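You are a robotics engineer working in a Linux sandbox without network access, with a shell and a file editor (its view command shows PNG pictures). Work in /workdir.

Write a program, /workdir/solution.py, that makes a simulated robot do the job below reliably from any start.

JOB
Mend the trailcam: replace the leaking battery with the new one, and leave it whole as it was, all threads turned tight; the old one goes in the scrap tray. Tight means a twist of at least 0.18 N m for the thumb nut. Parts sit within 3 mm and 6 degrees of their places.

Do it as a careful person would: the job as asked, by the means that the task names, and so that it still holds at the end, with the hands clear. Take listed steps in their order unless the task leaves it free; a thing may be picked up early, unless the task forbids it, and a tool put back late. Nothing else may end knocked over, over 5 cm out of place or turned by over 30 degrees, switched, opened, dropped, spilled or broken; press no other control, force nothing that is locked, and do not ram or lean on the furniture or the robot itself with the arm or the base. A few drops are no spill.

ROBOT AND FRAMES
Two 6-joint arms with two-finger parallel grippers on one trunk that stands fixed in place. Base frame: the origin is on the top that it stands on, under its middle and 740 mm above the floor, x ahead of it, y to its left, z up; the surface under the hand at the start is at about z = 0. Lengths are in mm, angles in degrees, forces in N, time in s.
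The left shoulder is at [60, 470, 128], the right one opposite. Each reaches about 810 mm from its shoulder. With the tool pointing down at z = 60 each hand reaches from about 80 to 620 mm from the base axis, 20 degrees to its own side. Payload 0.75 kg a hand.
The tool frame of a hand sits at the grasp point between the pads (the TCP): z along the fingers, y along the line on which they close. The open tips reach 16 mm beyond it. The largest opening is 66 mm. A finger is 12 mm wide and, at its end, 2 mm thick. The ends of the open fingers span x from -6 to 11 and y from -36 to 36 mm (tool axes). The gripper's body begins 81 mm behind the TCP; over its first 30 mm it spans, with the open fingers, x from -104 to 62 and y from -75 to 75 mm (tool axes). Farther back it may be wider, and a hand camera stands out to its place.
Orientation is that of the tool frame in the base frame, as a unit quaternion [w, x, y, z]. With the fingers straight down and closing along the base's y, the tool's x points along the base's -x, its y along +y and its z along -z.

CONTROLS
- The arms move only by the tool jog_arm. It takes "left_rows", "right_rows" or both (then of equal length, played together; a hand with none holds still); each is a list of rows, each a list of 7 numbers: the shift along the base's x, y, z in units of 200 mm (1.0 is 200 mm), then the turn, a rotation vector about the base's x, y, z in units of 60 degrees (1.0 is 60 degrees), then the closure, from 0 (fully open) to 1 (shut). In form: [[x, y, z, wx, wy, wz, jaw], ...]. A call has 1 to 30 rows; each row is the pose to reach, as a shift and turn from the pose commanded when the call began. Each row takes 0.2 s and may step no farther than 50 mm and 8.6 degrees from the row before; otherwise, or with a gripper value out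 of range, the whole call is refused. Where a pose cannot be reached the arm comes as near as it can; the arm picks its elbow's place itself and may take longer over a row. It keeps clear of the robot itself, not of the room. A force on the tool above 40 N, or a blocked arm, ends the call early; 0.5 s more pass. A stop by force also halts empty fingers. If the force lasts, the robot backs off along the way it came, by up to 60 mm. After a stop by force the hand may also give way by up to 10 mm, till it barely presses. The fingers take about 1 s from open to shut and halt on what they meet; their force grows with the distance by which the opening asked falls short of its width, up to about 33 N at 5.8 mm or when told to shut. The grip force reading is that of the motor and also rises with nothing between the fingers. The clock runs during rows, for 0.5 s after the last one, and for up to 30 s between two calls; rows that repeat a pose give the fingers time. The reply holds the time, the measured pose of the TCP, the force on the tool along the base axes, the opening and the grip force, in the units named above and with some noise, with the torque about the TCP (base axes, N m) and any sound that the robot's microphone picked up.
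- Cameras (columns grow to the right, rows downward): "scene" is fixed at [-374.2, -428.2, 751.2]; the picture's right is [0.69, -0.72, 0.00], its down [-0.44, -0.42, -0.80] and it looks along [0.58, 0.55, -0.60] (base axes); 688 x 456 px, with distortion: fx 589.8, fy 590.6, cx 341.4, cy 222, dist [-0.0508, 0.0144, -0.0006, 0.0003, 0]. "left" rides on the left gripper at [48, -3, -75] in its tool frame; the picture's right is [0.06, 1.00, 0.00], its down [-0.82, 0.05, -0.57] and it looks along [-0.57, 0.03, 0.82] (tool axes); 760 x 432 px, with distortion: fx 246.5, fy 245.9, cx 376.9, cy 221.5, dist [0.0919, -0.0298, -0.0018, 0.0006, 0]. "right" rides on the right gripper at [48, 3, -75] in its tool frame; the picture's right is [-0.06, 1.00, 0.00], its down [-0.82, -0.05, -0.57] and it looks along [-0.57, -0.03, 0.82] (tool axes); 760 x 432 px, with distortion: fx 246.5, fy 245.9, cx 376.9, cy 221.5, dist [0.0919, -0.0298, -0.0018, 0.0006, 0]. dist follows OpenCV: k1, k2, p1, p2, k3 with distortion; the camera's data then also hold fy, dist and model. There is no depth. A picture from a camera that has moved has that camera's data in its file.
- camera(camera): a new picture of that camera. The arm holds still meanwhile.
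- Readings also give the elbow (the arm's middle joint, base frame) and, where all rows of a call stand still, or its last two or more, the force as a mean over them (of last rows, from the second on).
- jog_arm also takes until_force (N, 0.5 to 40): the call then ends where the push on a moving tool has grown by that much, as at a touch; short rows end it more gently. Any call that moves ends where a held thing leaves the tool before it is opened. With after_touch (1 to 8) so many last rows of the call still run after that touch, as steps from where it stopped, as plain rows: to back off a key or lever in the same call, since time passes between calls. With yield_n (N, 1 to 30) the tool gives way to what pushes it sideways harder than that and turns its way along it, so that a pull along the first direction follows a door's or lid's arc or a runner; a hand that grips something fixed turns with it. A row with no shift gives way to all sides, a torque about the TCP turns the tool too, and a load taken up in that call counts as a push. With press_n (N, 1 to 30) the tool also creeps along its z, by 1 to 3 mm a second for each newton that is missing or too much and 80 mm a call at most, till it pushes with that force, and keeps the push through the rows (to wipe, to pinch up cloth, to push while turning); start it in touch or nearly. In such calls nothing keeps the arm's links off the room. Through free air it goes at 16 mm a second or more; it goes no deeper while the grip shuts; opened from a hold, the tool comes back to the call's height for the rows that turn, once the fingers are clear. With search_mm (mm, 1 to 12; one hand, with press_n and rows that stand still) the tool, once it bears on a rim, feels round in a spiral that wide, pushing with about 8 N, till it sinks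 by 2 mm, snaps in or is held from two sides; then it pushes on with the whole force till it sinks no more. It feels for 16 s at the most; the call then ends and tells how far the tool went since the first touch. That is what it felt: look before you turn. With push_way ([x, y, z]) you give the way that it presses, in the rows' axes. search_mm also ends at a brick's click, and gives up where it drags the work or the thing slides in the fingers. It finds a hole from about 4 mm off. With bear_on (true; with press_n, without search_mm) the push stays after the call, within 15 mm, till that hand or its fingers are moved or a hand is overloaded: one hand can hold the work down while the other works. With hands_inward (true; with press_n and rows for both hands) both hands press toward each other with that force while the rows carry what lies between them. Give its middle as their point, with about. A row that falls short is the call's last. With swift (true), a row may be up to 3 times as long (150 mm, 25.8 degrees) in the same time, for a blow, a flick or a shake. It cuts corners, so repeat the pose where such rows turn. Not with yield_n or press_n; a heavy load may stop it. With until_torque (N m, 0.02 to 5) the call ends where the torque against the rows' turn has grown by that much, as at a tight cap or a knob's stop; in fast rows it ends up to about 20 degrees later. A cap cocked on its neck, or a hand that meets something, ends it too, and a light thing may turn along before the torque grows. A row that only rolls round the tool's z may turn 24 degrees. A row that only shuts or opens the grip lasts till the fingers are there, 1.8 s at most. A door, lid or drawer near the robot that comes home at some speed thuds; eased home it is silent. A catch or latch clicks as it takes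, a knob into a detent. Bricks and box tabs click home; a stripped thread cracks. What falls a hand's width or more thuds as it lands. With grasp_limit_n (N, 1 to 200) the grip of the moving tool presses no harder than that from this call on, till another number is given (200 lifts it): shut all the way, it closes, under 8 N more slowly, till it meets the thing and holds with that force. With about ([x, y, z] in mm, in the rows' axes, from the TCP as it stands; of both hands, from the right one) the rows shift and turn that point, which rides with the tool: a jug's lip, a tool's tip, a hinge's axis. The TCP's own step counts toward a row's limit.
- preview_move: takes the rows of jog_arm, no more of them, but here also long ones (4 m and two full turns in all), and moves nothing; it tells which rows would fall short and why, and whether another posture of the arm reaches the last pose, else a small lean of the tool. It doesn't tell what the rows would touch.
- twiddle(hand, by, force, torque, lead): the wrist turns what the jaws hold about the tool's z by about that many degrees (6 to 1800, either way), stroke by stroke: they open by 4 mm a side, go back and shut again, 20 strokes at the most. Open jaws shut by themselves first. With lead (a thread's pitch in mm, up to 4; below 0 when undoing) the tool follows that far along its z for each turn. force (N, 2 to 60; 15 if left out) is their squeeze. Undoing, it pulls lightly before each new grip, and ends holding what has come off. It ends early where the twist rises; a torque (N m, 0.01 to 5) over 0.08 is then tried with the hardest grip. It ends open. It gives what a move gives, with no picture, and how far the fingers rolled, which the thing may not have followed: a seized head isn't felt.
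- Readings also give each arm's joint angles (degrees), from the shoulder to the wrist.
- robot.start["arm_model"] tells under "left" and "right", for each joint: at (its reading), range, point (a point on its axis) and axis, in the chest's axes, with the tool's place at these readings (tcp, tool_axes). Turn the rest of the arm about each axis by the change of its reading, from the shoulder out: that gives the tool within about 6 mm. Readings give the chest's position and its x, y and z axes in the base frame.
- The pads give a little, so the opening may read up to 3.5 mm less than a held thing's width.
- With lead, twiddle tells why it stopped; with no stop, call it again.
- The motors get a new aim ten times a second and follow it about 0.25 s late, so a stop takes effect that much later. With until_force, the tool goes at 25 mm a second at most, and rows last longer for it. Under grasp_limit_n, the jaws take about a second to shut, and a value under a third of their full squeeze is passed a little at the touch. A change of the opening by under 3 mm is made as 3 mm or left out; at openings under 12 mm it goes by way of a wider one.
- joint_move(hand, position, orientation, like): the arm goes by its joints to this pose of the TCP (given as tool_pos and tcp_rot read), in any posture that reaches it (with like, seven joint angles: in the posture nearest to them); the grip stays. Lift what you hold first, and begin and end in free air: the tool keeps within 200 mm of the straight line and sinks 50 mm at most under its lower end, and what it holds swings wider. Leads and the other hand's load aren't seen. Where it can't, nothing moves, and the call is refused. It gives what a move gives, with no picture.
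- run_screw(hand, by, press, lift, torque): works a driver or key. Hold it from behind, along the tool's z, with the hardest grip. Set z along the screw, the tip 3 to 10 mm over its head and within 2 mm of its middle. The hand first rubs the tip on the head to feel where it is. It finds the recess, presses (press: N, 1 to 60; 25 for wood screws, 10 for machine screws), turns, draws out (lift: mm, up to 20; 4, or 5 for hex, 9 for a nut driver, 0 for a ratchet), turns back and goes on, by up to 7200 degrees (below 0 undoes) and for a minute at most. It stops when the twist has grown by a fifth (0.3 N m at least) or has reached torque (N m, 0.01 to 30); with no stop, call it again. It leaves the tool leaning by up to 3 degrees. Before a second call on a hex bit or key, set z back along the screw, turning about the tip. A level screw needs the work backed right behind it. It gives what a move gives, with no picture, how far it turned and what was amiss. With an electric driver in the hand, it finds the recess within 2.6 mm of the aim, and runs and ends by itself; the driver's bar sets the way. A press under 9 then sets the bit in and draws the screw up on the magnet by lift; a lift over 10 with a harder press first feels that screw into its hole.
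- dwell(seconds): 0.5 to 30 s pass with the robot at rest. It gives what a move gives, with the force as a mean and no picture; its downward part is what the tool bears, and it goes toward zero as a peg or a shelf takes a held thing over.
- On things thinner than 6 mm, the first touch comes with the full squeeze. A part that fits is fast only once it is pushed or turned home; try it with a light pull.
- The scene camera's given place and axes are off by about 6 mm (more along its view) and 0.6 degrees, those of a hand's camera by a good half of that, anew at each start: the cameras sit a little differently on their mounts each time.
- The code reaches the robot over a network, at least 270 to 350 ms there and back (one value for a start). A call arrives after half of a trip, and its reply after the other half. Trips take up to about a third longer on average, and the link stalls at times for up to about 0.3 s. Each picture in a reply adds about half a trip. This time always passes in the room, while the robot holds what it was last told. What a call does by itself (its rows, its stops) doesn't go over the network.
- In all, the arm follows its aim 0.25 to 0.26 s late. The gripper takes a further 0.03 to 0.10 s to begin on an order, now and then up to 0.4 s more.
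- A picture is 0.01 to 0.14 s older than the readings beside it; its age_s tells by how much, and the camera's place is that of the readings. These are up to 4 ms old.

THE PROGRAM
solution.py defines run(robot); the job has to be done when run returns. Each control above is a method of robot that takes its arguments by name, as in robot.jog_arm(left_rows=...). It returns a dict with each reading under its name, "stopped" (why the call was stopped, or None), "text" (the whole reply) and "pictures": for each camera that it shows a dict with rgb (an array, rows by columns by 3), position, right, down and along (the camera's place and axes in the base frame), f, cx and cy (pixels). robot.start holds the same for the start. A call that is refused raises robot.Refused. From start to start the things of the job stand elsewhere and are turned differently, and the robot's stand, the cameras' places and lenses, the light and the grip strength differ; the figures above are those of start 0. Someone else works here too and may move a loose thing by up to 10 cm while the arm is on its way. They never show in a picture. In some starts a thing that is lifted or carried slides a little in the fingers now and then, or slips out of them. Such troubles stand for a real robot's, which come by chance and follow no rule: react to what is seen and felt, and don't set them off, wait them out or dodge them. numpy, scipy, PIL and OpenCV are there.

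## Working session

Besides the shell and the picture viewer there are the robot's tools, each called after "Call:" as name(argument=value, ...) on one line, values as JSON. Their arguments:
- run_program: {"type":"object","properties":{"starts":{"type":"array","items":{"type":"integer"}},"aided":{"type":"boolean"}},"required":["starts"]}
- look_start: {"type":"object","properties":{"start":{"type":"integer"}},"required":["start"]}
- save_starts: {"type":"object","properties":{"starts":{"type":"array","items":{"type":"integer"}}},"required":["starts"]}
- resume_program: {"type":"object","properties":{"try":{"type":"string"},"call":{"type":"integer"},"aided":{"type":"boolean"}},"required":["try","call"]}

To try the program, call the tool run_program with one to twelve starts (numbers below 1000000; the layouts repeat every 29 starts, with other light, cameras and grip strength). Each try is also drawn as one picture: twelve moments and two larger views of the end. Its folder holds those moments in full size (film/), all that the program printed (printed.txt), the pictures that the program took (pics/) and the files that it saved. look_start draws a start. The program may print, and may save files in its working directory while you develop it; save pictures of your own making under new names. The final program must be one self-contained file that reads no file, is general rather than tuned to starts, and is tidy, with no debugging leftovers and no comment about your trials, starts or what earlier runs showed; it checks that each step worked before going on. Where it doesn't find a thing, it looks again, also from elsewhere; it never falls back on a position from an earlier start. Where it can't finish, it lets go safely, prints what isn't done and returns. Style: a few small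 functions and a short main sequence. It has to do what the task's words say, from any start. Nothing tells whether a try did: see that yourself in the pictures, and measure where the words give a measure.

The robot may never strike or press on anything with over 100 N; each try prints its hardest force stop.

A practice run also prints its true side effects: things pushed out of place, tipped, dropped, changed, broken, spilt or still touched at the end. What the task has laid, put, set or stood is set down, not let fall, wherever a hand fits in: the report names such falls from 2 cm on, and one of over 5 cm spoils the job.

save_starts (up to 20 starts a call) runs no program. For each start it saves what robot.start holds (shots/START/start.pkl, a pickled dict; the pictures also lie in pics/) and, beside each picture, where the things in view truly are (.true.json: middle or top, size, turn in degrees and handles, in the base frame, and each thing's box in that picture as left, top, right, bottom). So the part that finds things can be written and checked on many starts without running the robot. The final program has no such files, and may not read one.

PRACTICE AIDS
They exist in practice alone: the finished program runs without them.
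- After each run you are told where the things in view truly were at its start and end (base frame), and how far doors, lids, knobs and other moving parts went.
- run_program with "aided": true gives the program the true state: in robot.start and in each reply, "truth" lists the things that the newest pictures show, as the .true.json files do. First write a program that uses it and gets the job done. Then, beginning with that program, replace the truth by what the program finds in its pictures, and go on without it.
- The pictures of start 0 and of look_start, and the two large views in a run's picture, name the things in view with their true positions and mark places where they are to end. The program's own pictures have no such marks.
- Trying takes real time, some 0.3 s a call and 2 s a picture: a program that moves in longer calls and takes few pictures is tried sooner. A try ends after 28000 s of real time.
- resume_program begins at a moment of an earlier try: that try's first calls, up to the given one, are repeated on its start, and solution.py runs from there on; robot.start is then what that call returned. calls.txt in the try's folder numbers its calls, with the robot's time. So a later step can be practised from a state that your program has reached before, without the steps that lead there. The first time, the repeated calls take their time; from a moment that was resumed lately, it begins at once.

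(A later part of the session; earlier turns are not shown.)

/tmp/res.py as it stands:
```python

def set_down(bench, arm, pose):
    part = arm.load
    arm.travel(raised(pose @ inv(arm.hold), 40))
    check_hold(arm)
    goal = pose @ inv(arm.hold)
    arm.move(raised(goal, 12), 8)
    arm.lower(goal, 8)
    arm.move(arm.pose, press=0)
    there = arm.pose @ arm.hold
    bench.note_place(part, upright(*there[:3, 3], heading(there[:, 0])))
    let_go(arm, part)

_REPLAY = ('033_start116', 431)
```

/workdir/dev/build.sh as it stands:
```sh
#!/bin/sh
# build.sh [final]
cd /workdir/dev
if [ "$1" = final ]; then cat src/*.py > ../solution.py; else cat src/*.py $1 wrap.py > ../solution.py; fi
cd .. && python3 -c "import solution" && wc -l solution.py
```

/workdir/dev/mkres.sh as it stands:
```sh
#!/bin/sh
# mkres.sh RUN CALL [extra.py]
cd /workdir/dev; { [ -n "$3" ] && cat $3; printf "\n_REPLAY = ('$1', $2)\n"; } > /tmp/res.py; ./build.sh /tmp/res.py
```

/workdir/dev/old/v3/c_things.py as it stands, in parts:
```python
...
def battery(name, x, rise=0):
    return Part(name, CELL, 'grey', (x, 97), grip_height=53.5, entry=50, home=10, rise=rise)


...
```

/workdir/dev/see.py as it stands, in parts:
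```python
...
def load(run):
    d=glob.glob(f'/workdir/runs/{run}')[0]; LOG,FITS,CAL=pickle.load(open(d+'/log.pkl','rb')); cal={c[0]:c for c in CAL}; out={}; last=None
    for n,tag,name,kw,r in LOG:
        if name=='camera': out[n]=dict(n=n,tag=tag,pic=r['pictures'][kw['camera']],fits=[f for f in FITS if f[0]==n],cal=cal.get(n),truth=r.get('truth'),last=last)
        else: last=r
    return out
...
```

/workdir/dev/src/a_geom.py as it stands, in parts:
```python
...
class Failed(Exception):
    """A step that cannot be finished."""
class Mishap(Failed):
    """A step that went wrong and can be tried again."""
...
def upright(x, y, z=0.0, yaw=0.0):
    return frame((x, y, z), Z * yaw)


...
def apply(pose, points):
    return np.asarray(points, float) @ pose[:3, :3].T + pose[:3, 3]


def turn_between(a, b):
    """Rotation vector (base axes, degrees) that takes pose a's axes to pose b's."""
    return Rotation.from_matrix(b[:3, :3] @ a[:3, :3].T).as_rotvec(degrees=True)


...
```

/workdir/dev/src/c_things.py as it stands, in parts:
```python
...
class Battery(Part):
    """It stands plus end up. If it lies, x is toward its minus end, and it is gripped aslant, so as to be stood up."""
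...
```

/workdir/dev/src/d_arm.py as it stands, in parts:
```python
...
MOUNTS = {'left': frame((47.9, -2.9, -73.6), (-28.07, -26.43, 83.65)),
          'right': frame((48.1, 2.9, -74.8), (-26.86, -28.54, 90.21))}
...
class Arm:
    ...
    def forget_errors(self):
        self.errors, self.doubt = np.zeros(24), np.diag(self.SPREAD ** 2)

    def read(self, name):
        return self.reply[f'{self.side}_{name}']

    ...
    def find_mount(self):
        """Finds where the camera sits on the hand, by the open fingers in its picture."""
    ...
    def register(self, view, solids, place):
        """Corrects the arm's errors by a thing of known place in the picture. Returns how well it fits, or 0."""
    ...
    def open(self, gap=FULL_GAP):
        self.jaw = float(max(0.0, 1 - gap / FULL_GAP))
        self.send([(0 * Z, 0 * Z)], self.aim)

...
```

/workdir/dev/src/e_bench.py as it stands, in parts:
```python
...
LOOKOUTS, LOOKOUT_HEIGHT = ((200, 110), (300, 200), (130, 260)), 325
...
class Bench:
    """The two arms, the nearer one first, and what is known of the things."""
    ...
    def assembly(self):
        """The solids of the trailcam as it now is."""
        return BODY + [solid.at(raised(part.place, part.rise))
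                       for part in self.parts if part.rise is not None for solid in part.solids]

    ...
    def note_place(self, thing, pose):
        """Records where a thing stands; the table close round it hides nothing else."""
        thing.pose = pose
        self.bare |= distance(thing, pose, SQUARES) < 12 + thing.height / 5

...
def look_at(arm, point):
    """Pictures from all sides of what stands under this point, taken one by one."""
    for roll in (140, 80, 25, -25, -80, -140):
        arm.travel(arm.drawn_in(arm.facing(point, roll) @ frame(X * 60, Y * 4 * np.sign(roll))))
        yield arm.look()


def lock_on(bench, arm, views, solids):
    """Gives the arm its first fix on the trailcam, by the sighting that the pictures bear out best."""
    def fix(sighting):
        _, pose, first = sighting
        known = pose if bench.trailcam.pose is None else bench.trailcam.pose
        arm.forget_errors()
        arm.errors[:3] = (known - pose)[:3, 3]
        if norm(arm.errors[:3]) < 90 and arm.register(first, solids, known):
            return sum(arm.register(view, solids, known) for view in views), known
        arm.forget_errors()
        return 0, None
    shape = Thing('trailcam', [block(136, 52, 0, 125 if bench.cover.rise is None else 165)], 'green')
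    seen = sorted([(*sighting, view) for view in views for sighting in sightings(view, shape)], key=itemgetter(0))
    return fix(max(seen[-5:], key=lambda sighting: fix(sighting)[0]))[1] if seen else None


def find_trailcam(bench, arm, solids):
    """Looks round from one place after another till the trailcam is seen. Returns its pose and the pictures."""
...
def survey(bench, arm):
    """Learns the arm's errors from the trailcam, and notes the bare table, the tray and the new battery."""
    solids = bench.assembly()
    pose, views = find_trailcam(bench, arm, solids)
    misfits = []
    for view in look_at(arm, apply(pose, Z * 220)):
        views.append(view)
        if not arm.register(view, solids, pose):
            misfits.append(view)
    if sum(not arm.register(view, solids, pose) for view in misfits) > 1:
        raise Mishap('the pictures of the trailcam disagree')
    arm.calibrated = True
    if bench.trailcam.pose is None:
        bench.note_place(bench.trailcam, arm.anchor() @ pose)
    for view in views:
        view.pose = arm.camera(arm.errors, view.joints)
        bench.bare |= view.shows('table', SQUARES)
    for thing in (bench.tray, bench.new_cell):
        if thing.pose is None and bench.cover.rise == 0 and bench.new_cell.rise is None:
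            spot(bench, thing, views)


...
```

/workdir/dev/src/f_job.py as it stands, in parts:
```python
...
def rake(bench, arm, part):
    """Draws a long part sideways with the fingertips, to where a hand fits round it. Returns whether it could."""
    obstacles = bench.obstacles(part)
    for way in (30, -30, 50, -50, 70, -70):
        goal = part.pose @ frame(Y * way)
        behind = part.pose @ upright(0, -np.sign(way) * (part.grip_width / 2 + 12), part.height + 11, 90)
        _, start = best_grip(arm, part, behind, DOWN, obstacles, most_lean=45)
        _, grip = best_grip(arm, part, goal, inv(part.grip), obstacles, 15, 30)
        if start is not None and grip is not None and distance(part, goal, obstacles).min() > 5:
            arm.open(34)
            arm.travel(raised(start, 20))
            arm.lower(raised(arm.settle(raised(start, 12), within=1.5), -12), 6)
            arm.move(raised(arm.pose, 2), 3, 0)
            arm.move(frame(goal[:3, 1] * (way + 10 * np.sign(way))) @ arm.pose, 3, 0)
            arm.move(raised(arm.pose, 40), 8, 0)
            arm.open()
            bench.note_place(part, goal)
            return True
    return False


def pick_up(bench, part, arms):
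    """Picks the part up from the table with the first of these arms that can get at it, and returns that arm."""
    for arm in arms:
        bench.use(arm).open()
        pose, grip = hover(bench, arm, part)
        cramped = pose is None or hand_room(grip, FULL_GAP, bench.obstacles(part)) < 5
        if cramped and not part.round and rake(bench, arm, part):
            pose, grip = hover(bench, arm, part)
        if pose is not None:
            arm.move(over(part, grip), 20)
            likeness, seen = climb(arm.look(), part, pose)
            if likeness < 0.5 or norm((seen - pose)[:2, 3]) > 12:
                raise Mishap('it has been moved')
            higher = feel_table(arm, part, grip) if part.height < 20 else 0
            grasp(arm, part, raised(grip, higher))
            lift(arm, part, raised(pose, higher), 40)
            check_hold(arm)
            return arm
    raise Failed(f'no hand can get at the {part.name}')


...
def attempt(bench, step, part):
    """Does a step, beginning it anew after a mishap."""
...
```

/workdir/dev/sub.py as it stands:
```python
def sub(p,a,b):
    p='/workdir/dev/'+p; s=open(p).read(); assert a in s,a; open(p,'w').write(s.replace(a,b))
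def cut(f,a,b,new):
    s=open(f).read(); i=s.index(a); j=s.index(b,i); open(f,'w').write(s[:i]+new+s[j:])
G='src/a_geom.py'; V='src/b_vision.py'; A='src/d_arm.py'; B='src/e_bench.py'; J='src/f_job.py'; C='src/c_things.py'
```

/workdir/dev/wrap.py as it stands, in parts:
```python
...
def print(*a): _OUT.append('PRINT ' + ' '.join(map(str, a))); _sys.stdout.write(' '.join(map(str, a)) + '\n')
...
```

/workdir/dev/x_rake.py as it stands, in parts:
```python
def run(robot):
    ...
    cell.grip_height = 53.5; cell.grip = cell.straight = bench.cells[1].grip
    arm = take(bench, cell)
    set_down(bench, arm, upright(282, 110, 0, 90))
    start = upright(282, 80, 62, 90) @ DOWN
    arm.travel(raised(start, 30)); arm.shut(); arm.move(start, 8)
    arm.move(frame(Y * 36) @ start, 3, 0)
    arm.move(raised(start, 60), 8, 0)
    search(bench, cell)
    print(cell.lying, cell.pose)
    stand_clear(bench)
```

```bash
cd /workdir; grep -A3 "look_at/look" runs/048_start173/out.txt | grep "PICTURE\|share" | cut -c1-80; tail -24 runs/048_start173/out.txt | grep share; cat dev/see.py; echo; for f in runs/039_*/out.txt runs/04[13467]_*/out.txt; do python3 - $f <<'EOF'
import sys,re
L=open(sys.argv[1]).read().split('\n'); out=[]
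for i,l in enumerate(L):
    if 'survey/look_at/look' in l:
        s=[m for m in L[i+1:i+8] if 'register' in m]
        out.append(l.split()[-1][0]+'%.2f'%float(s[0].split()[2]) if s else '?')
if len(out)>6: print(sys.argv[1][5:17],*out[6:])
EOF
done
```

```text
34 use/survey/look_at/look PICTURE left
      # fit share 0.57 n 395
      # fit share 0.58 n 395
36 use/survey/look_at/look PICTURE left
      # fit share 0.58 n 446
      # fit share 0.47 n 414
38 use/survey/look_at/look PICTURE left
      # fit share 0.35 n 412
      # fit share 0.41 n 412
40 use/survey/look_at/look PICTURE left
      # fit share 0.57 n 454
      # fit share 0.58 n 453
42 use/survey/look_at/look PICTURE left
      # fit share 0.46 n 392
      # fit share 0.41 n 385
44 use/survey/look_at/look PICTURE left
      # fit share 0.58 n 468
      # fit share 0.64 n 459
      # fit share 0.46 n 392
      # fit share 0.41 n 385
      # fit share 0.58 n 468
      # fit share 0.64 n 459
"""see.py RUN [n n n | tag=regex] [crop=l,t,r,b] [s=scale] [c=cols] [masks] [raw]"""
import sys,re,glob,pickle
exec(''.join(open(f).read() for f in sorted(glob.glob('/workdir/dev/src/*.py'))))
from PIL import Image
np.set_printoptions(precision=2,suppress=True,linewidth=200)
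def load(run):
    d=glob.glob(f'/workdir/runs/{run}')[0]; LOG,FITS,CAL=pickle.load(open(d+'/log.pkl','rb')); cal={c[0]:c for c in CAL}; out={}; last=None
    for n,tag,name,kw,r in LOG:
        if name=='camera': out[n]=dict(n=n,tag=tag,pic=r['pictures'][kw['camera']],fits=[f for f in FITS if f[0]==n],cal=cal.get(n),truth=r.get('truth'),last=last)
        else: last=r
    return out
def view(e):
    p=dict(e['pic']); p['rgb']=cv2.imdecode(p['rgb'],1); v=View(p); v.raw=p['rgb']; v.n=e['n']
    if e['cal']:
        v.joints=backward(inv(frame((60,470 if e['cal'][1]=='left' else -470,128)))@v.pose@inv(MOUNTS[e['cal'][1]]))
        v.pose=e['cal'][5]; v.clear=np.unpackbits(e['cal'][6])[:v.clear.size].reshape(v.clear.shape)
    return v
def maskim(v):
    im=np.full(v.raw.shape,200,np.uint8)
    for k,c in(('table',(230,200,60)),('green',(0,160,0)),('red',(255,0,0)),('grey',(0,0,0))): im[v.colours[k]>0]=c
    im[v.clear==0]//=2; return im
def tile(v,pts=(),s=1,crop=(0,0,760,432),text='',img=None):
    l,t,r,b=crop; img=((v.raw/255)**.75*255).astype(np.uint8) if img is None else img
    im=cv2.resize(img[t:b,l:r],None,fx=s,fy=s,interpolation=cv2.INTER_CUBIC)
    for u in pts:
        u=np.round((u-(l,t)+.5)*s-1).astype(int)
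        if 0<=u[0]<im.shape[1] and 0<=u[1]<im.shape[0]: im[u[1]:u[1]+2,u[0]:u[0]+2]=(0,255,255)
    cv2.putText(im,text,(3,14),0,.45,(0,0,0),3); cv2.putText(im,text,(3,14),0,.45,(255,255,255),1); return im
def sheet(ims,cols,name='a'):
    ims=list(ims)
    while len(ims)%cols: ims.append(ims[0]*0)
    Image.fromarray(np.vstack([np.hstack(ims[i:i+cols]) for i in range(0,len(ims),cols)])).save(f'/workdir/pics/{name}.png')
if __name__=='__main__':
    o=dict(a.split('=',1) for a in sys.argv[2:] if '=' in a); ims=[]
    for run in sys.argv[1].split(','):
      E=load(run); ns=[int(a) for a in sys.argv[2:] if a.isdigit()]+[n for n in E if 'tag' in o and re.search(o['tag'],E[n]['tag'])]
      crop=tuple(map(int,o.get('crop','0,0,760,432').split(','))); s=float(o.get('s',1))
      for n in ns[:int(o.get('max',99))]:
        e=E[n]; v=view(e); f=max(e['fits'],key=lambda f:f[1]) if e['fits'] and 'best' in sys.argv else e['fits'][-1] if e['fits'] else None
        ims.append(tile(v,f[2] if f and 'raw' not in sys.argv else (),s,crop,f"{run[9:]}:{n} {e['tag'][-24:]} "+('%.2f'%f[1] if f else '')))
        if 'masks' in sys.argv: ims.append(tile(v,(),s,crop,'',maskim(v)))
    sheet(ims,int(o.get('c',2)),o.get('o','a'))

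039_start153 r0.95 r0.94 r0.95 r0.98 r0.94 r0.88
039_start154 r0.99 r0.92 r0.96 r0.97 r0.93 r0.92
041_start162 r0.99 r0.90 r0.96 r0.97 r0.92 r0.98
041_start163 r0.99 r0.94 r0.85 r0.97 r0.95 r1.00
043_start173 r0.98 r0.94 r0.96 r0.96 r0.96 r0.95
044_start173 r0.99 r0.94 r0.95 r0.97 r0.95 r0.97
046_start173 r0.91 r0.83 r0.83 r0.79 r0.00 r0.90
047_start173 r0.92 r0.89 r0.82 r0.79 r0.00 r0.90
```

```bash
cd /workdir/dev; head -30 ../runs/048_start173/out.txt | cut -c1-150 | grep -v " T "; grep -n "register\|sightings" ../runs/048_start173/out.txt | cut -c1-200 | head -50; python3 see.py 048_start173 tag=look_at s=0.8
```

```text
1 reset_aim t=2376.9 l p=[324.3, 126.8, 65.0] j7=-43.6 F=[1.4, -3.0, 0.1] Tz=-0.02 gap=65.9/0.1 
2 reset_aim t=2378.1 r p=[274.1, -421.3, 320.9] j7=0.6 F=[-0.3, -0.5, -0.5] Tz=0.01 gap=65.9/0.1 
3 use/survey/find_trailcam/open t=2379.2 l p=[324.7, 126.4, 65.0] j7=-43.6 F=[4.9, -6.6, 0.4] Tz=-0.03 gap=65.9/0.1 
4 use/survey/find_trailcam/find_mount PICTURE left
5 use/survey/find_trailcam/look_round/open t=2381.1 l p=[324.6, 126.5, 65.0] j7=-43.6 F=[4.4, -5.3, 1.1] Tz=0.02 gap=65.9/0.1 
6 survey/find_trailcam/look_round/travel/move t=2383.6 l p=[323.3, 127.8, 211.2] j7=-43.6 F=[-1.9, 4.1, -4.6] Tz=0.05 gap=65.9/0.2 
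      # move to [324.6 126.5 213.4] err [-1.3  1.3 -2.2] dq [-0.02 -0.23  0.76 -0.02 -0.3  -0.02] press None
7 survey/find_trailcam/look_round/travel/move t=2388.1 l p=[253.9, 117.1, 274.9] j7=61.5 F=[1.4, -1.3, -5.9] Tz=-0.06 gap=65.9/0.1 
8 survey/find_trailcam/look_round/travel/move t=2392.4 l p=[199.4, 110.5, 325.3] j7=144.2 F=[-3.6, 7.9, -9.9] Tz=-0.02 gap=65.9/0.0 
      # move to [200. 110. 325.] err [-0.6  0.5  0.3] dq [-0.08  0.07 -0.16  0.05  0.34 -0.27] press None
9 use/survey/find_trailcam/look_round/look PICTURE left
10 survey/find_trailcam/look_round/travel/move t=2396.9 l p=[200.0, 110.8, 324.5] j7=71.7 F=[-2.7, 9.0, -9.9] Tz=-0.03 gap=65.9/0.0 
      # move to [200. 110. 325.] err [ 0.   0.8 -0.5] dq [ 0.02 -0.13  0.29  0.04 -0.05  0.2 ] press None
11 use/survey/find_trailcam/look_round/look PICTURE left
12 survey/find_trailcam/look_round/travel/move t=2401.3 l p=[199.5, 109.3, 325.9] j7=-0.1 F=[-1.2, 3.1, -4.5] Tz=-0.04 gap=65.9/0.0 
      # move to [200. 110. 325.] err [-0.5 -0.7  0.9] dq [-0.01  0.09 -0.31 -0.2   0.09  0.07] press None
13 use/survey/find_trailcam/look_round/look PICTURE left
14 survey/find_trailcam/look_round/travel/move t=2405.9 l p=[200.3, 110.0, 324.0] j7=-71.9 F=[-3.4, 6.9, -8.7] Tz=-0.05 gap=65.9/0.0 
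37:      # sightings trailcam 0.57 [312. 130.] 66; 0.56 [661. 772.] 68; 0.27 [172. 128.] 89
38:      # sightings trailcam 0.39 [193. 129.] 84; 0.36 [325. 129.] 75; 0.33 [467. 263.] 117
39:      # sightings trailcam 0.44 [308. 121.] 112; 0.28 [168. 125.] 94; 0.24 [444. 260.] 68
40:      # sightings trailcam 0.40 [226. 129.] 81; 0.17 [ -35. -569.] 71
41:      # sightings trailcam 0.41 [213. 128.] 86
44:      # register 0 [-35.82  -8.81   0.     0.     0.     0.     0.     0.     0.     0.     0.     0.     0.     0.     0.     0.     0.     0.  ]
47:      # register 0 [-23.02  -8.36   0.     0.     0.     0.     0.     0.     0.     0.     0.     0.     0.     0.     0.     0.     0.     0.  ]
50:      # register 0 [-35.82  -8.81   0.     0.     0.     0.     0.     0.     0.     0.     0.     0.     0.     0.     0.     0.     0.     0.  ]
70:      # sightings trailcam 0.54 [216. 164.] 86; 0.42 [316. 181.] 97; 0.39 [427. 262.] 82
71:      # sightings trailcam 0.49 [314. 162.] 84; 0.36 [447. 292.] 87
72:      # sightings trailcam 0.51 [213. 139.] 81; 0.48 [308. 133.] 97; 0.36 [451. 349.] 47
73:      # sightings trailcam 0.63 [199. 142.] 94; 0.52 [312. 134.] 81; 0.24 [ -83. -606.] 44
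74:      # sightings trailcam 0.67 [202. 141.] 84; 0.52 [320. 167.] 85
77:      # register 0 [-25.67 -43.96   0.     0.     0.     0.     0.     0.     0.     0.     0.     0.     0.     0.     0.     0.     0.     0.  ]
80:      # register 0 [ -8.85 -22.25   0.     0.     0.     0.     0.     0.     0.     0.     0.     0.     0.     0.     0.     0.     0.     0.  ]
83:      # register 0.7882633815348402 [-33.59 -19.56   5.33  -0.37  -0.45   2.46   0.27  -1.17  -0.9    1.58  -0.84  -1.47  -0.     0.    -0.07  -0.     0.01  -0.02]
86:      # register 0 [-33.59 -19.56   5.33  -0.37  -0.45   2.46   0.27  -1.17  -0.9    1.58  -0.84  -1.47  -0.     0.    -0.07  -0.     0.01  -0.02]
88:      # register 0.9440383872757546 [-33.65 -19.45   5.3   -0.37  -0.44   2.47   0.27  -1.17  -0.89   1.53  -0.85  -1.49   0.03  -0.02  -0.07   0.03   0.06  -0.02]
91:      # register 0 [-33.65 -19.45   5.3   -0.37  -0.44   2.47   0.27  -1.17  -0.89   1.53  -0.85  -1.49   0.03  -0.02  -0.07   0.03   0.06  -0.02]
94:      # register 0 [-33.65 -19.45   5.3   -0.37  -0.44   2.47   0.27  -1.17  -0.89   1.53  -0.85  -1.49   0.03  -0.02  -0.07   0.03   0.06  -0.02]
97:      # register 0.7903633519616011 [-33.53 -19.53   5.38  -0.37  -0.44   2.49   0.28  -1.17  -0.9    1.52  -0.82  -1.49   0.03  -0.02  -0.07   0.04   0.06  -0.02]
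100:      # register 0.7882633815348402 [-33.59 -19.56   5.33  -0.37  -0.45   2.46   0.27  -1.17  -0.9    1.58  -0.84  -1.47  -0.     0.    -0.07  -0.     0.01  -0.02]
103:      # register 0 [-33.59 -19.56   5.33  -0.37  -0.45   2.46   0.27  -1.17  -0.9    1.58  -0.84  -1.47  -0.     0.    -0.07  -0.     0.01  -0.02]
105:      # register 0.9440383872757546 [-33.65 -19.45   5.3   -0.37  -0.44   2.47   0.27  -1.17  -0.89   1.53  -0.85  -1.49   0.03  -0.02  -0.07   0.03   0.06  -0.02]
108:      # register 0 [-33.65 -19.45   5.3   -0.37  -0.44   2.47   0.27  -1.17  -0.89   1.53  -0.85  -1.49   0.03  -0.02  -0.07   0.03   0.06  -0.02]
111:      # register 0 [-33.65 -19.45   5.3   -0.37  -0.44   2.47   0.27  -1.17  -0.89   1.53  -0.85  -1.49   0.03  -0.02  -0.07   0.03   0.06  -0.02]
114:      # register 0.7903633519616011 [-33.53 -19.53   5.38  -0.37  -0.44   2.49   0.28  -1.17  -0.9    1.52  -0.82  -1.49   0.03  -0.02  -0.07   0.04   0.06  -0.02]
120:      # register 0 [-33.53 -19.53   5.38  -0.37  -0.44   2.49   0.28  -1.17  -0.9    1.52  -0.82  -1.49   0.03  -0.02  -0.07   0.04   0.06  -0.02]
126:      # register 0 [-33.53 -19.53   5.38  -0.37  -0.44   2.49   0.28  -1.17  -0.9    1.52  -0.82  -1.49   0.03  -0.02  -0.07   0.04   0.06  -0.02]
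132:      # register 0 [-33.53 -19.53   5.38  -0.37  -0.44   2.49   0.28  -1.17  -0.9    1.52  -0.82  -1.49   0.03  -0.02  -0.07   0.04   0.06  -0.02]
138:      # register 0 [-33.53 -19.53   5.38  -0.37  -0.44   2.49   0.28  -1.17  -0.9    1.52  -0.82  -1.49   0.03  -0.02  -0.07   0.04   0.06  -0.02]
144:      # register 0 [-33.53 -19.53   5.38  -0.37  -0.44   2.49   0.28  -1.17  -0.9    1.52  -0.82  -1.49   0.03  -0.02  -0.07   0.04   0.06  -0.02]
150:      # register 0 [-33.53 -19.53   5.38  -0.37  -0.44   2.49   0.28  -1.17  -0.9    1.52  -0.82  -1.49   0.03  -0.02  -0.07   0.04   0.06  -0.02]
153:      # register 0 [-33.53 -19.53   5.38  -0.37  -0.44   2.49   0.28  -1.17  -0.9    1.52  -0.82  -1.49   0.03  -0.02  -0.07   0.04   0.06  -0.02]
156:      # register 0 [-33.53 -19.53   5.38  -0.37  -0.44   2.49   0.28  -1.17  -0.9    1.52  -0.82  -1.49   0.03  -0.02  -0.07   0.04   0.06  -0.02]
159:      # register 0 [-33.53 -19.53   5.38  -0.37  -0.44   2.49   0.28  -1.17  -0.9    1.52  -0.82  -1.49   0.03  -0.02  -0.07   0.04   0.06  -0.02]
162:      # register 0 [-33.53 -19.53   5.38  -0.37  -0.44   2.49   0.28  -1.17  -0.9    1.52  -0.82  -1.49   0.03  -0.02  -0.07   0.04   0.06  -0.02]
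165:      # register 0 [-33.53 -19.53   5.38  -0.37  -0.44   2.49   0.28  -1.17  -0.9    1.52  -0.82  -1.49   0.03  -0.02  -0.07   0.04   0.06  -0.02]
168:      # register 0 [-33.53 -19.53   5.38  -0.37  -0.44   2.49   0.28  -1.17  -0.9    1.52  -0.82  -1.49   0.03  -0.02  -0.07   0.04   0.06  -0.02]
```

View /workdir/pics/a.png

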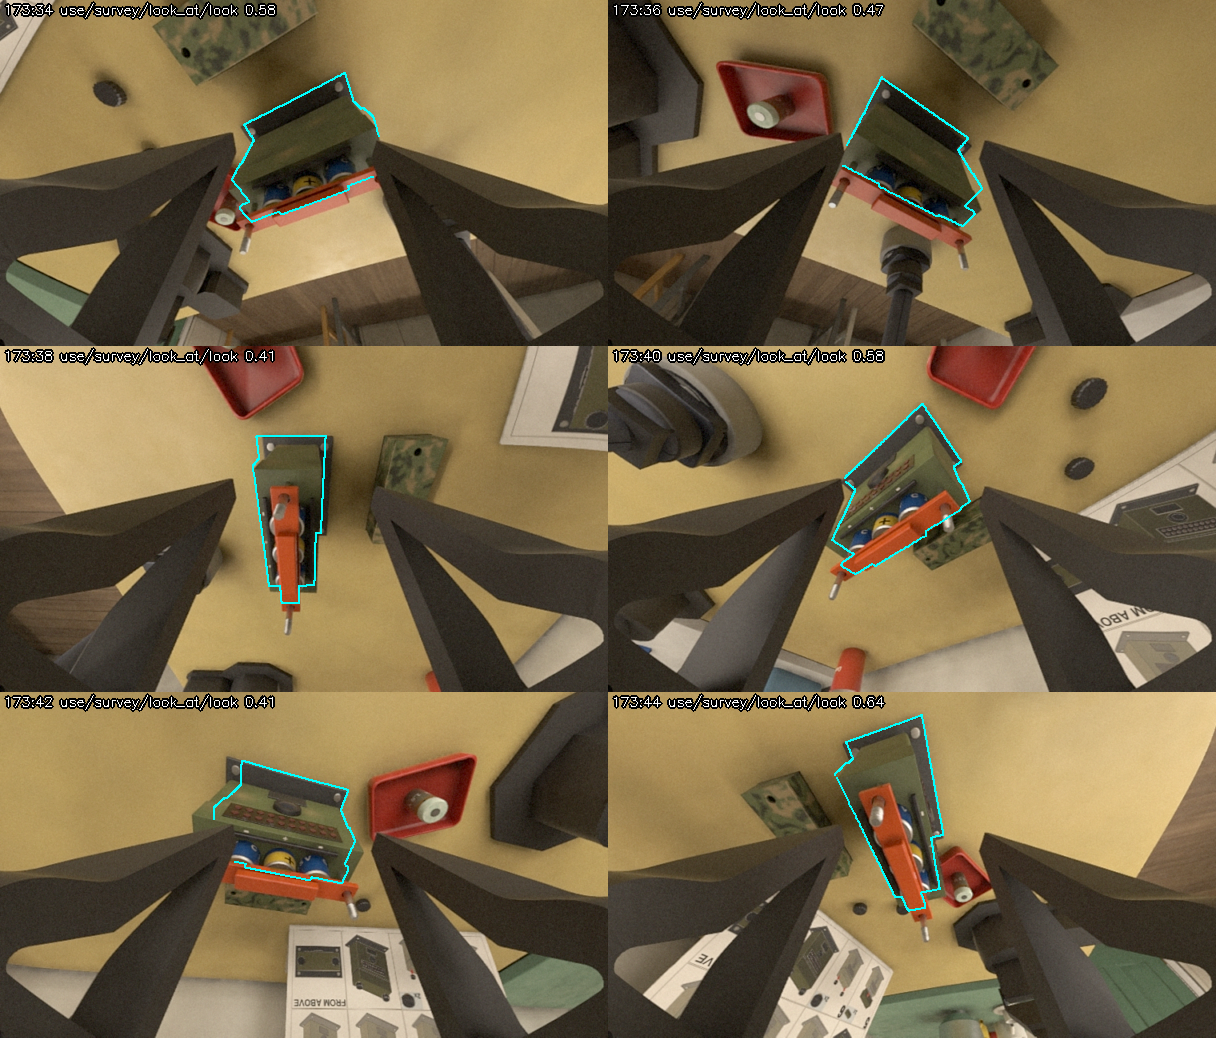

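```bash
cd /workdir/dev; cat > e_tmp.py <<'EOF'
from sub import *
sub(B, '''    return fix(max(seen[-5:], key=lambda sighting: fix(sighting)[0]))[1] if seen else None
''', '''    guesses = seen[-5:] + [(0, bench.trailcam.pose, view) for view in views if bench.trailcam.pose is not None]
    return fix(max(guesses, key=lambda sighting: fix(sighting)[0]))[1] if guesses else None


def calibrate(arm, solids, pose):
    """Learns the arm's errors from close pictures of the trailcam. Returns them, or nothing if they disagree."""
    fits = [(view, arm.register(view, solids, pose)) for view in look_at(arm, apply(pose, Z * 220))]
    misfits = [view for view, share in fits if not share and not arm.register(view, solids, pose)]
    return [view for view, _ in fits if len(misfits) < 2]
''')
sub(B, '''    arm.forget_errors()
    arm.open()
    mounted = arm.find_mount()
    for x, y in LOOKOUTS:
''', '''    arm.open()
    mounted = arm.find_mount()
    for x, y in LOOKOUTS:
        arm.forget_errors()
''')
sub(B, '''        if pose is not None:
            return pose, views
    raise Failed('the trailcam was not found')
''', '''        close_views = pose is not None and calibrate(arm, solids, pose)
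        if close_views:
            return pose, views + close_views
    raise Mishap('the trailcam was not found')
''')
sub(B, '''    solids = bench.assembly()
    pose, views = find_trailcam(bench, arm, solids)
    misfits = []
    for view in look_at(arm, apply(pose, Z * 220)):
        views.append(view)
        if not arm.register(view, solids, pose):
            misfits.append(view)
    if sum(not arm.register(view, solids, pose) for view in misfits) > 1:
        raise Mishap('the pictures of the trailcam disagree')
''', '''    pose, views = find_trailcam(bench, arm, bench.assembly())
''')
sub(B, '''    """Learns the arm's errors from the trailcam, and notes the bare table, the tray and the new battery."""''',
 '''    """Calibrates the arm on the trailcam, and notes the bare table, the tray and the new battery."""''')
EOF
python3 e_tmp.py; cat > t_lock.py <<'EOF'
import sys, time
sys.argv = sys.argv[:1]
from see import *
class R: start = None
for run in ('048_start173', '047_start173', '046_start173', '045_start173'):
    E = load(run)
    for side in ('left', 'right'):
        ns = [n for n in E if 'look_round' in E[n]['tag'] and 'survey' in E[n]['tag'] and E[n]['cal'][1] == side]
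        for k in range(0, len(ns), 5):
            b = Bench(R); b.note_place(b.trailcam, upright(190, 120, 0, 90)); arm = b.arms[side == 'right']
            for p in (*b.nuts, b.cover, b.cells[1]): p.rise = None
            b.new_cell.rise = 0
            later = [n for n in E if n > ns[k + 4] and E[n]['cal'] and E[n]['cal'][1] == side][0]
            arm.mount = E[later]['cal'][4]
            vs = [view(E[n]) for n in ns[k:k + 5]]; t = time.time()
            r = lock_on(b, arm, vs, b.assembly())
            print(run, side, k, r is not None, arm.errors[:12], np.array([arm.register(v, b.assembly(), b.trailcam.pose) for v in vs]), round(time.time() - t), 'mount', (arm.mount - MOUNTS[side])[:3, 3], turn_between(MOUNTS[side], arm.mount))
EOF
python3 t_lock.py
```

```text
048_start173 left 0 True [-18.98  -8.51   0.29  -0.1    0.03   2.63   0.29  -0.16  -0.11  -0.87  -0.67  -2.15] [0.96 0.9  0.97 0.98 0.95] 3 mount [-2.11 -1.17  4.91] [-0.07 -0.16  0.09]
048_start173 left 5 True [-14.21 -10.65   0.69  -0.12  -0.02   2.32   0.26  -0.2   -0.14  -0.71  -0.88  -2.46] [0.96 0.96 1.   0.97 0.99] 4 mount [-2.13 -1.18  4.81] [-0.12 -0.11  0.1 ]
047_start173 left 0 True [-7.94 -1.43  0.03 -0.05 -0.1   2.27  0.25 -0.14  0.06 -2.32 -1.09 -3.24] [0.8  0.   0.   0.91 0.87] 4 mount [-2.07 -1.21  4.8 ] [-0.07 -0.17  0.09]
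047_start173 left 5 True [-16.47 -10.99   0.28  -0.12  -0.02   2.95   0.33  -0.21  -0.18  -1.    -0.96  -1.92] [0.   0.98 0.99 0.   0.  ] 4 mount [-2.11 -1.07  4.88] [-0.06 -0.15  0.12]
047_start173 left 10 True [-15.37  -5.15   1.14  -0.1    0.08   2.95   0.32  -0.14  -0.15  -0.77  -0.65  -1.85] [0.   0.87 0.88 0.8  0.95] 5 mount [-2.1  -1.21  4.75] [-0.01 -0.13  0.06]
047_start173 right 0 True [ 8.17 -3.55  2.    0.02  0.11 -0.17 -0.01 -0.01  0.03  2.19  1.9   0.19] [0.97 0.88 0.84 0.81 0.  ] 3 mount [ 2.06 -0.54 -4.76] [-0.    0.    0.16]
047_start173 right 5 True [ 3.61 -4.32  2.35  0.14  0.06 -0.39 -0.04 -0.12 -0.03  1.94  1.81  0.04] [0.   0.88 0.94 0.   0.  ] 2 mount [ 2.06 -0.56 -4.76] [-0.02  0.    0.16]
046_start173 left 0 True [-18.59  -8.74   0.44  -0.08   0.     2.56   0.28  -0.15  -0.14  -0.84  -0.62  -2.25] [0.95 0.89 0.97 0.97 0.94] 4 mount [-2.15 -1.16  4.98] [-0.08 -0.16  0.1 ]
046_start173 right 0 True [ 5.44 -2.93  1.99  0.07  0.22 -0.43 -0.04  0.    0.04  2.04  1.86 -0.16] [0.98 0.9  0.86 0.   0.  ] 3 mount [ 2.06 -0.53 -4.76] [-0.    0.    0.16]
046_start173 right 5 True [-2.53  0.95  2.59  0.24  0.16 -1.35 -0.15 -0.15 -0.06  1.66  1.83 -1.09] [0.   0.88 0.97 0.   0.  ] 2 mount [ 2.06 -0.57 -4.75] [-0.02 -0.    0.15]
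045_start173 left 0 True [-18.55  -8.58   0.71  -0.08   0.03   2.53   0.28  -0.12  -0.12  -0.83  -0.65  -2.28] [0.95 0.88 0.98 0.97 0.95] 4 mount [-2.18 -1.12  5.14] [-0.06 -0.16  0.11]
```

```bash
cd /workdir/dev; ./build.sh x_rake.py
```

```text
1552 solution.py
```

Call:
resume_program(try="047_start173", call=1070, aided=true)

```text
start 173: the program ran to its end; ended at 2834 s after 204 calls; force stops 0; side effects: none; picture: runs/049_start173/film.png
truly, at the start (base frame, mm): new battery middle [165.0, -163.0, 25.0], turned -155.0 degrees; top cover middle [190.0, 120.0, 145.0], turned -90.0 degrees; thumb nut middle [190.0, 176.0, 174.0], turned -90.0 degrees; thumb nut middle [190.0, 64.0, 174.0], turned -90.0 degrees; cam scrap top [138.0, 281.0, 4.0], turned -62.0 degrees; leaflet middle [488.0, 403.0, 133.0], turned -81.0 degrees; scrap tray middle [138.0, 281.0, 13.0], turned -62.0 degrees; mug middle [548.0, -393.0, 48.0], turned -60.0 degrees
truly, at the end (base frame, mm): battery middle [190.0, 150.0, 122.0], turned -90.0 degrees; battery middle [190.0, 90.0, 122.0], turned -90.0 degrees; new battery middle [279.0, 149.0, 13.0], turned -176.0 degrees; contact bar middle [328.0, -9.0, 6.0], turned -90.0 degrees; top cover middle [268.0, 473.0, 20.0], turned -89.0 degrees; thumb nut middle [251.0, 328.0, 9.0], turned 18.0 degrees; thumb nut middle [330.0, 300.0, 9.0], turned 31.0 degrees; leaking battery middle [136.0, 281.0, 29.0], turned -122.0 degrees; cam scrap top [138.0, 279.0, 4.0], turned -62.0 degrees; leaflet middle [488.0, 403.0, 133.0], turned -81.0 degrees; scrap tray middle [138.0, 279.0, 13.0], turned -62.0 degrees; mug middle [548.0, -393.0, 48.0], turned -60.0 degrees
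True [[  0.12   0.99   0.   278.73]
 [ -0.99   0.12   0.   146.36]
 [  0.     0.     1.     0.  ]
 [  0.     0.     0.     1.  ]]
```

```bash
cd /workdir; grep -n "rake/move\|# hover\|lower left" -A1 runs/049_start173/out.txt | grep "rake/move\|hover\| T " | cut -c1-150; grep "search/look_round/look" runs/049_start173/out.txt | tail -1; cd dev; python3 - <<'EOF'
s = open('x_rake.py').read()
s = s.replace("    print(cell.lying, cell.pose)\n", "    cell.straight = Battery('x', 0, 40).grip\n    attempt(bench, fit, cell)\n")
open('x_rake.py', 'w').write(s)
EOF
N=$(grep "search/look_round/look" ../runs/049_start173/out.txt | tail -1 | cut -d' ' -f1); ./mkres.sh 049_start173 $N x_rake.py; echo $((1070+N))
```

```text
178:      # hover left cover [322.8 125.2   0. ] yaw 90.0 z [0. 0. 1.] grip [322.8 125.2  35. ] yaw 90.0 z [ 0.  0. -1.]
346:      # hover left contact bar None grip None
370:113 take/pick_up/rake/move t=2629.3 l p=[235.3, 126.0, 25.1] j7=-147.3 F=[-2.2, 2.0, -0.9] Tz=0.08 gap=33.8/0.0 
372:114 take/pick_up/rake/move t=2633.2 l p=[279.0, 123.8, 26.6] j7=-147.7 F=[-10.6, 9.0, 5.4] Tz=0.19 gap=33.8/0.0 
373-      T ('contact bar', '[285.0, 122.0, 6.0]', -90.0, 0)
374:115 take/pick_up/rake/move t=2637.1 l p=[314.5, 124.9, 28.8] j7=-147.5 F=[-11.9, 9.6, 1.3] Tz=0.17 gap=33.8/0.1 
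375-      T ('contact bar', '[318.0, 122.0, 6.0]', -90.0, 0)
377:116 take/pick_up/rake/move t=2639.6 l p=[316.4, 125.2, 67.4] j7=-144.9 F=[0.6, -1.2, -1.6] Tz=0.01 gap=33.8/0.0 
394:      # hover left contact bar [319.  122.1   0. ] yaw 90.0 z [0. 0. 1.] grip [319.  122.1  24. ] yaw 90.0 z [ 0.  0. -1.]
200 search/look_round/look PICTURE left
1555 solution.py
1270
```

Call:
resume_program(try="049_start173", call=1270, aided=true)

```text
start 173: the program ran to its end; ended at 3045 s after 98 calls; force stops 0; side effects: none; picture: runs/050_start173/film.png
truly, at the start (base frame, mm): new battery middle [165.0, -163.0, 25.0], turned -155.0 degrees; top cover middle [190.0, 120.0, 145.0], turned -90.0 degrees; thumb nut middle [190.0, 176.0, 174.0], turned -90.0 degrees; thumb nut middle [190.0, 64.0, 174.0], turned -90.0 degrees; cam scrap top [138.0, 281.0, 4.0], turned -62.0 degrees; leaflet middle [488.0, 403.0, 133.0], turned -81.0 degrees; scrap tray middle [138.0, 281.0, 13.0], turned -62.0 degrees; mug middle [548.0, -393.0, 48.0], turned -60.0 degrees
truly, at the end (base frame, mm): battery middle [190.0, 150.0, 122.0], turned -90.0 degrees; battery middle [190.0, 90.0, 122.0], turned -90.0 degrees; new battery middle [189.0, 119.0, 122.0], turned 58.0 degrees; contact bar middle [328.0, -8.0, 6.0], turned -90.0 degrees; top cover middle [268.0, 473.0, 20.0], turned -89.0 degrees; thumb nut middle [251.0, 328.0, 9.0], turned 18.0 degrees; thumb nut middle [330.0, 300.0, 9.0], turned 31.0 degrees; leaking battery middle [136.0, 281.0, 29.0], turned -122.0 degrees; cam scrap top [138.0, 279.0, 4.0], turned -62.0 degrees; leaflet middle [488.0, 403.0, 133.0], turned -81.0 degrees; scrap tray middle [138.0, 279.0, 13.0], turned -62.0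 degrees; mug middle [548.0, -393.0, 48.0], turned -60.0 degrees
```

```bash
cd /workdir; awk '/^200 /{f=1} f' runs/050_start173/out.txt | grep "rake/move\|# hover\|T ('new\|PRINT\|check_hold new" | cut -c1-150 | head -24
```

```text
      T ('new battery', '[279.0, 148.0, 13.0]', -176.0, 90)
      # hover left new battery None grip None
      T ('new battery', '[279.0, 148.0, 13.0]', -175.0, 90)
214 fit/take/pick_up/rake/move t=2857.7 l p=[259.2, 146.3, 27.1] j7=-142.1 F=[3.5, -2.9, -1.7] Tz=-0.06 gap=33.8/0.0 
215 fit/take/pick_up/rake/move t=2862.0 l p=[297.8, 150.3, 28.4] j7=-143.9 F=[-4.9, 3.4, -0.8] Tz=0.14 gap=33.8/0.0 
      T ('new battery', '[316.0, 151.0, 13.0]', -174.0, 90)
216 fit/take/pick_up/rake/move t=2864.5 l p=[299.1, 149.9, 68.9] j7=-141.7 F=[7.8, -5.9, -0.8] Tz=-0.15 gap=33.8/0.0 
      # hover left new battery [316.8 150.6   0. ] yaw -82.5 z [0. 0. 1.] grip [314.5 168.4  22.3] yaw -82.5 z [ 0.07 -0.57 -0.82]
      T ('new battery', '[315.0, 151.0, 13.0]', -172.0, 90)
      T ('new battery', '[315.0, 151.0, 52.0]', -172.0, 90)
      # check_hold new battery [-0.06 -0.08 -0.73] [ 0.    0.1  -0.21]
      T ('new battery', '[316.0, 150.0, 224.0]', -172.0, 90)
      T ('new battery', '[158.0, 156.0, 214.0]', 105.0, 42)
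      T ('new battery', '[49.0, 163.0, 214.0]', 65.0, 0)
      T ('new battery', '[49.0, 164.0, 63.0]', 65.0, 0)
      # check_hold new battery [26.26 -0.12  6.94] [ -0.05 -54.91  -0.04]
      T ('new battery', '[50.0, 163.0, 36.0]', 65.0, 0)
      T ('new battery', '[50.0, 163.0, 32.0]', 65.0, 0)
      T ('new battery', '[50.0, 162.0, 28.0]', 65.0, 0)
      T ('new battery', '[50.0, 162.0, 25.0]', 64.0, 0)
      T ('new battery', '[51.0, 161.0, 25.0]', 64.0, 0)
      # hover left new battery [ 51. 161.   0.] yaw 89.6 z [0. 0. 1.] grip [ 51. 158.  40.] yaw 89.6 z [ 0.  0. -1.]
      T ('new battery', '[50.0, 161.0, 25.0]', 64.0, 0)
      T ('new battery', '[51.0, 163.0, 64.0]', 64.0, 0)
```

```bash
cd /workdir/dev; cp -r src old/v8; ./build.sh; awk 'length > 120' src/*.py
```

```text
1515 solution.py
```

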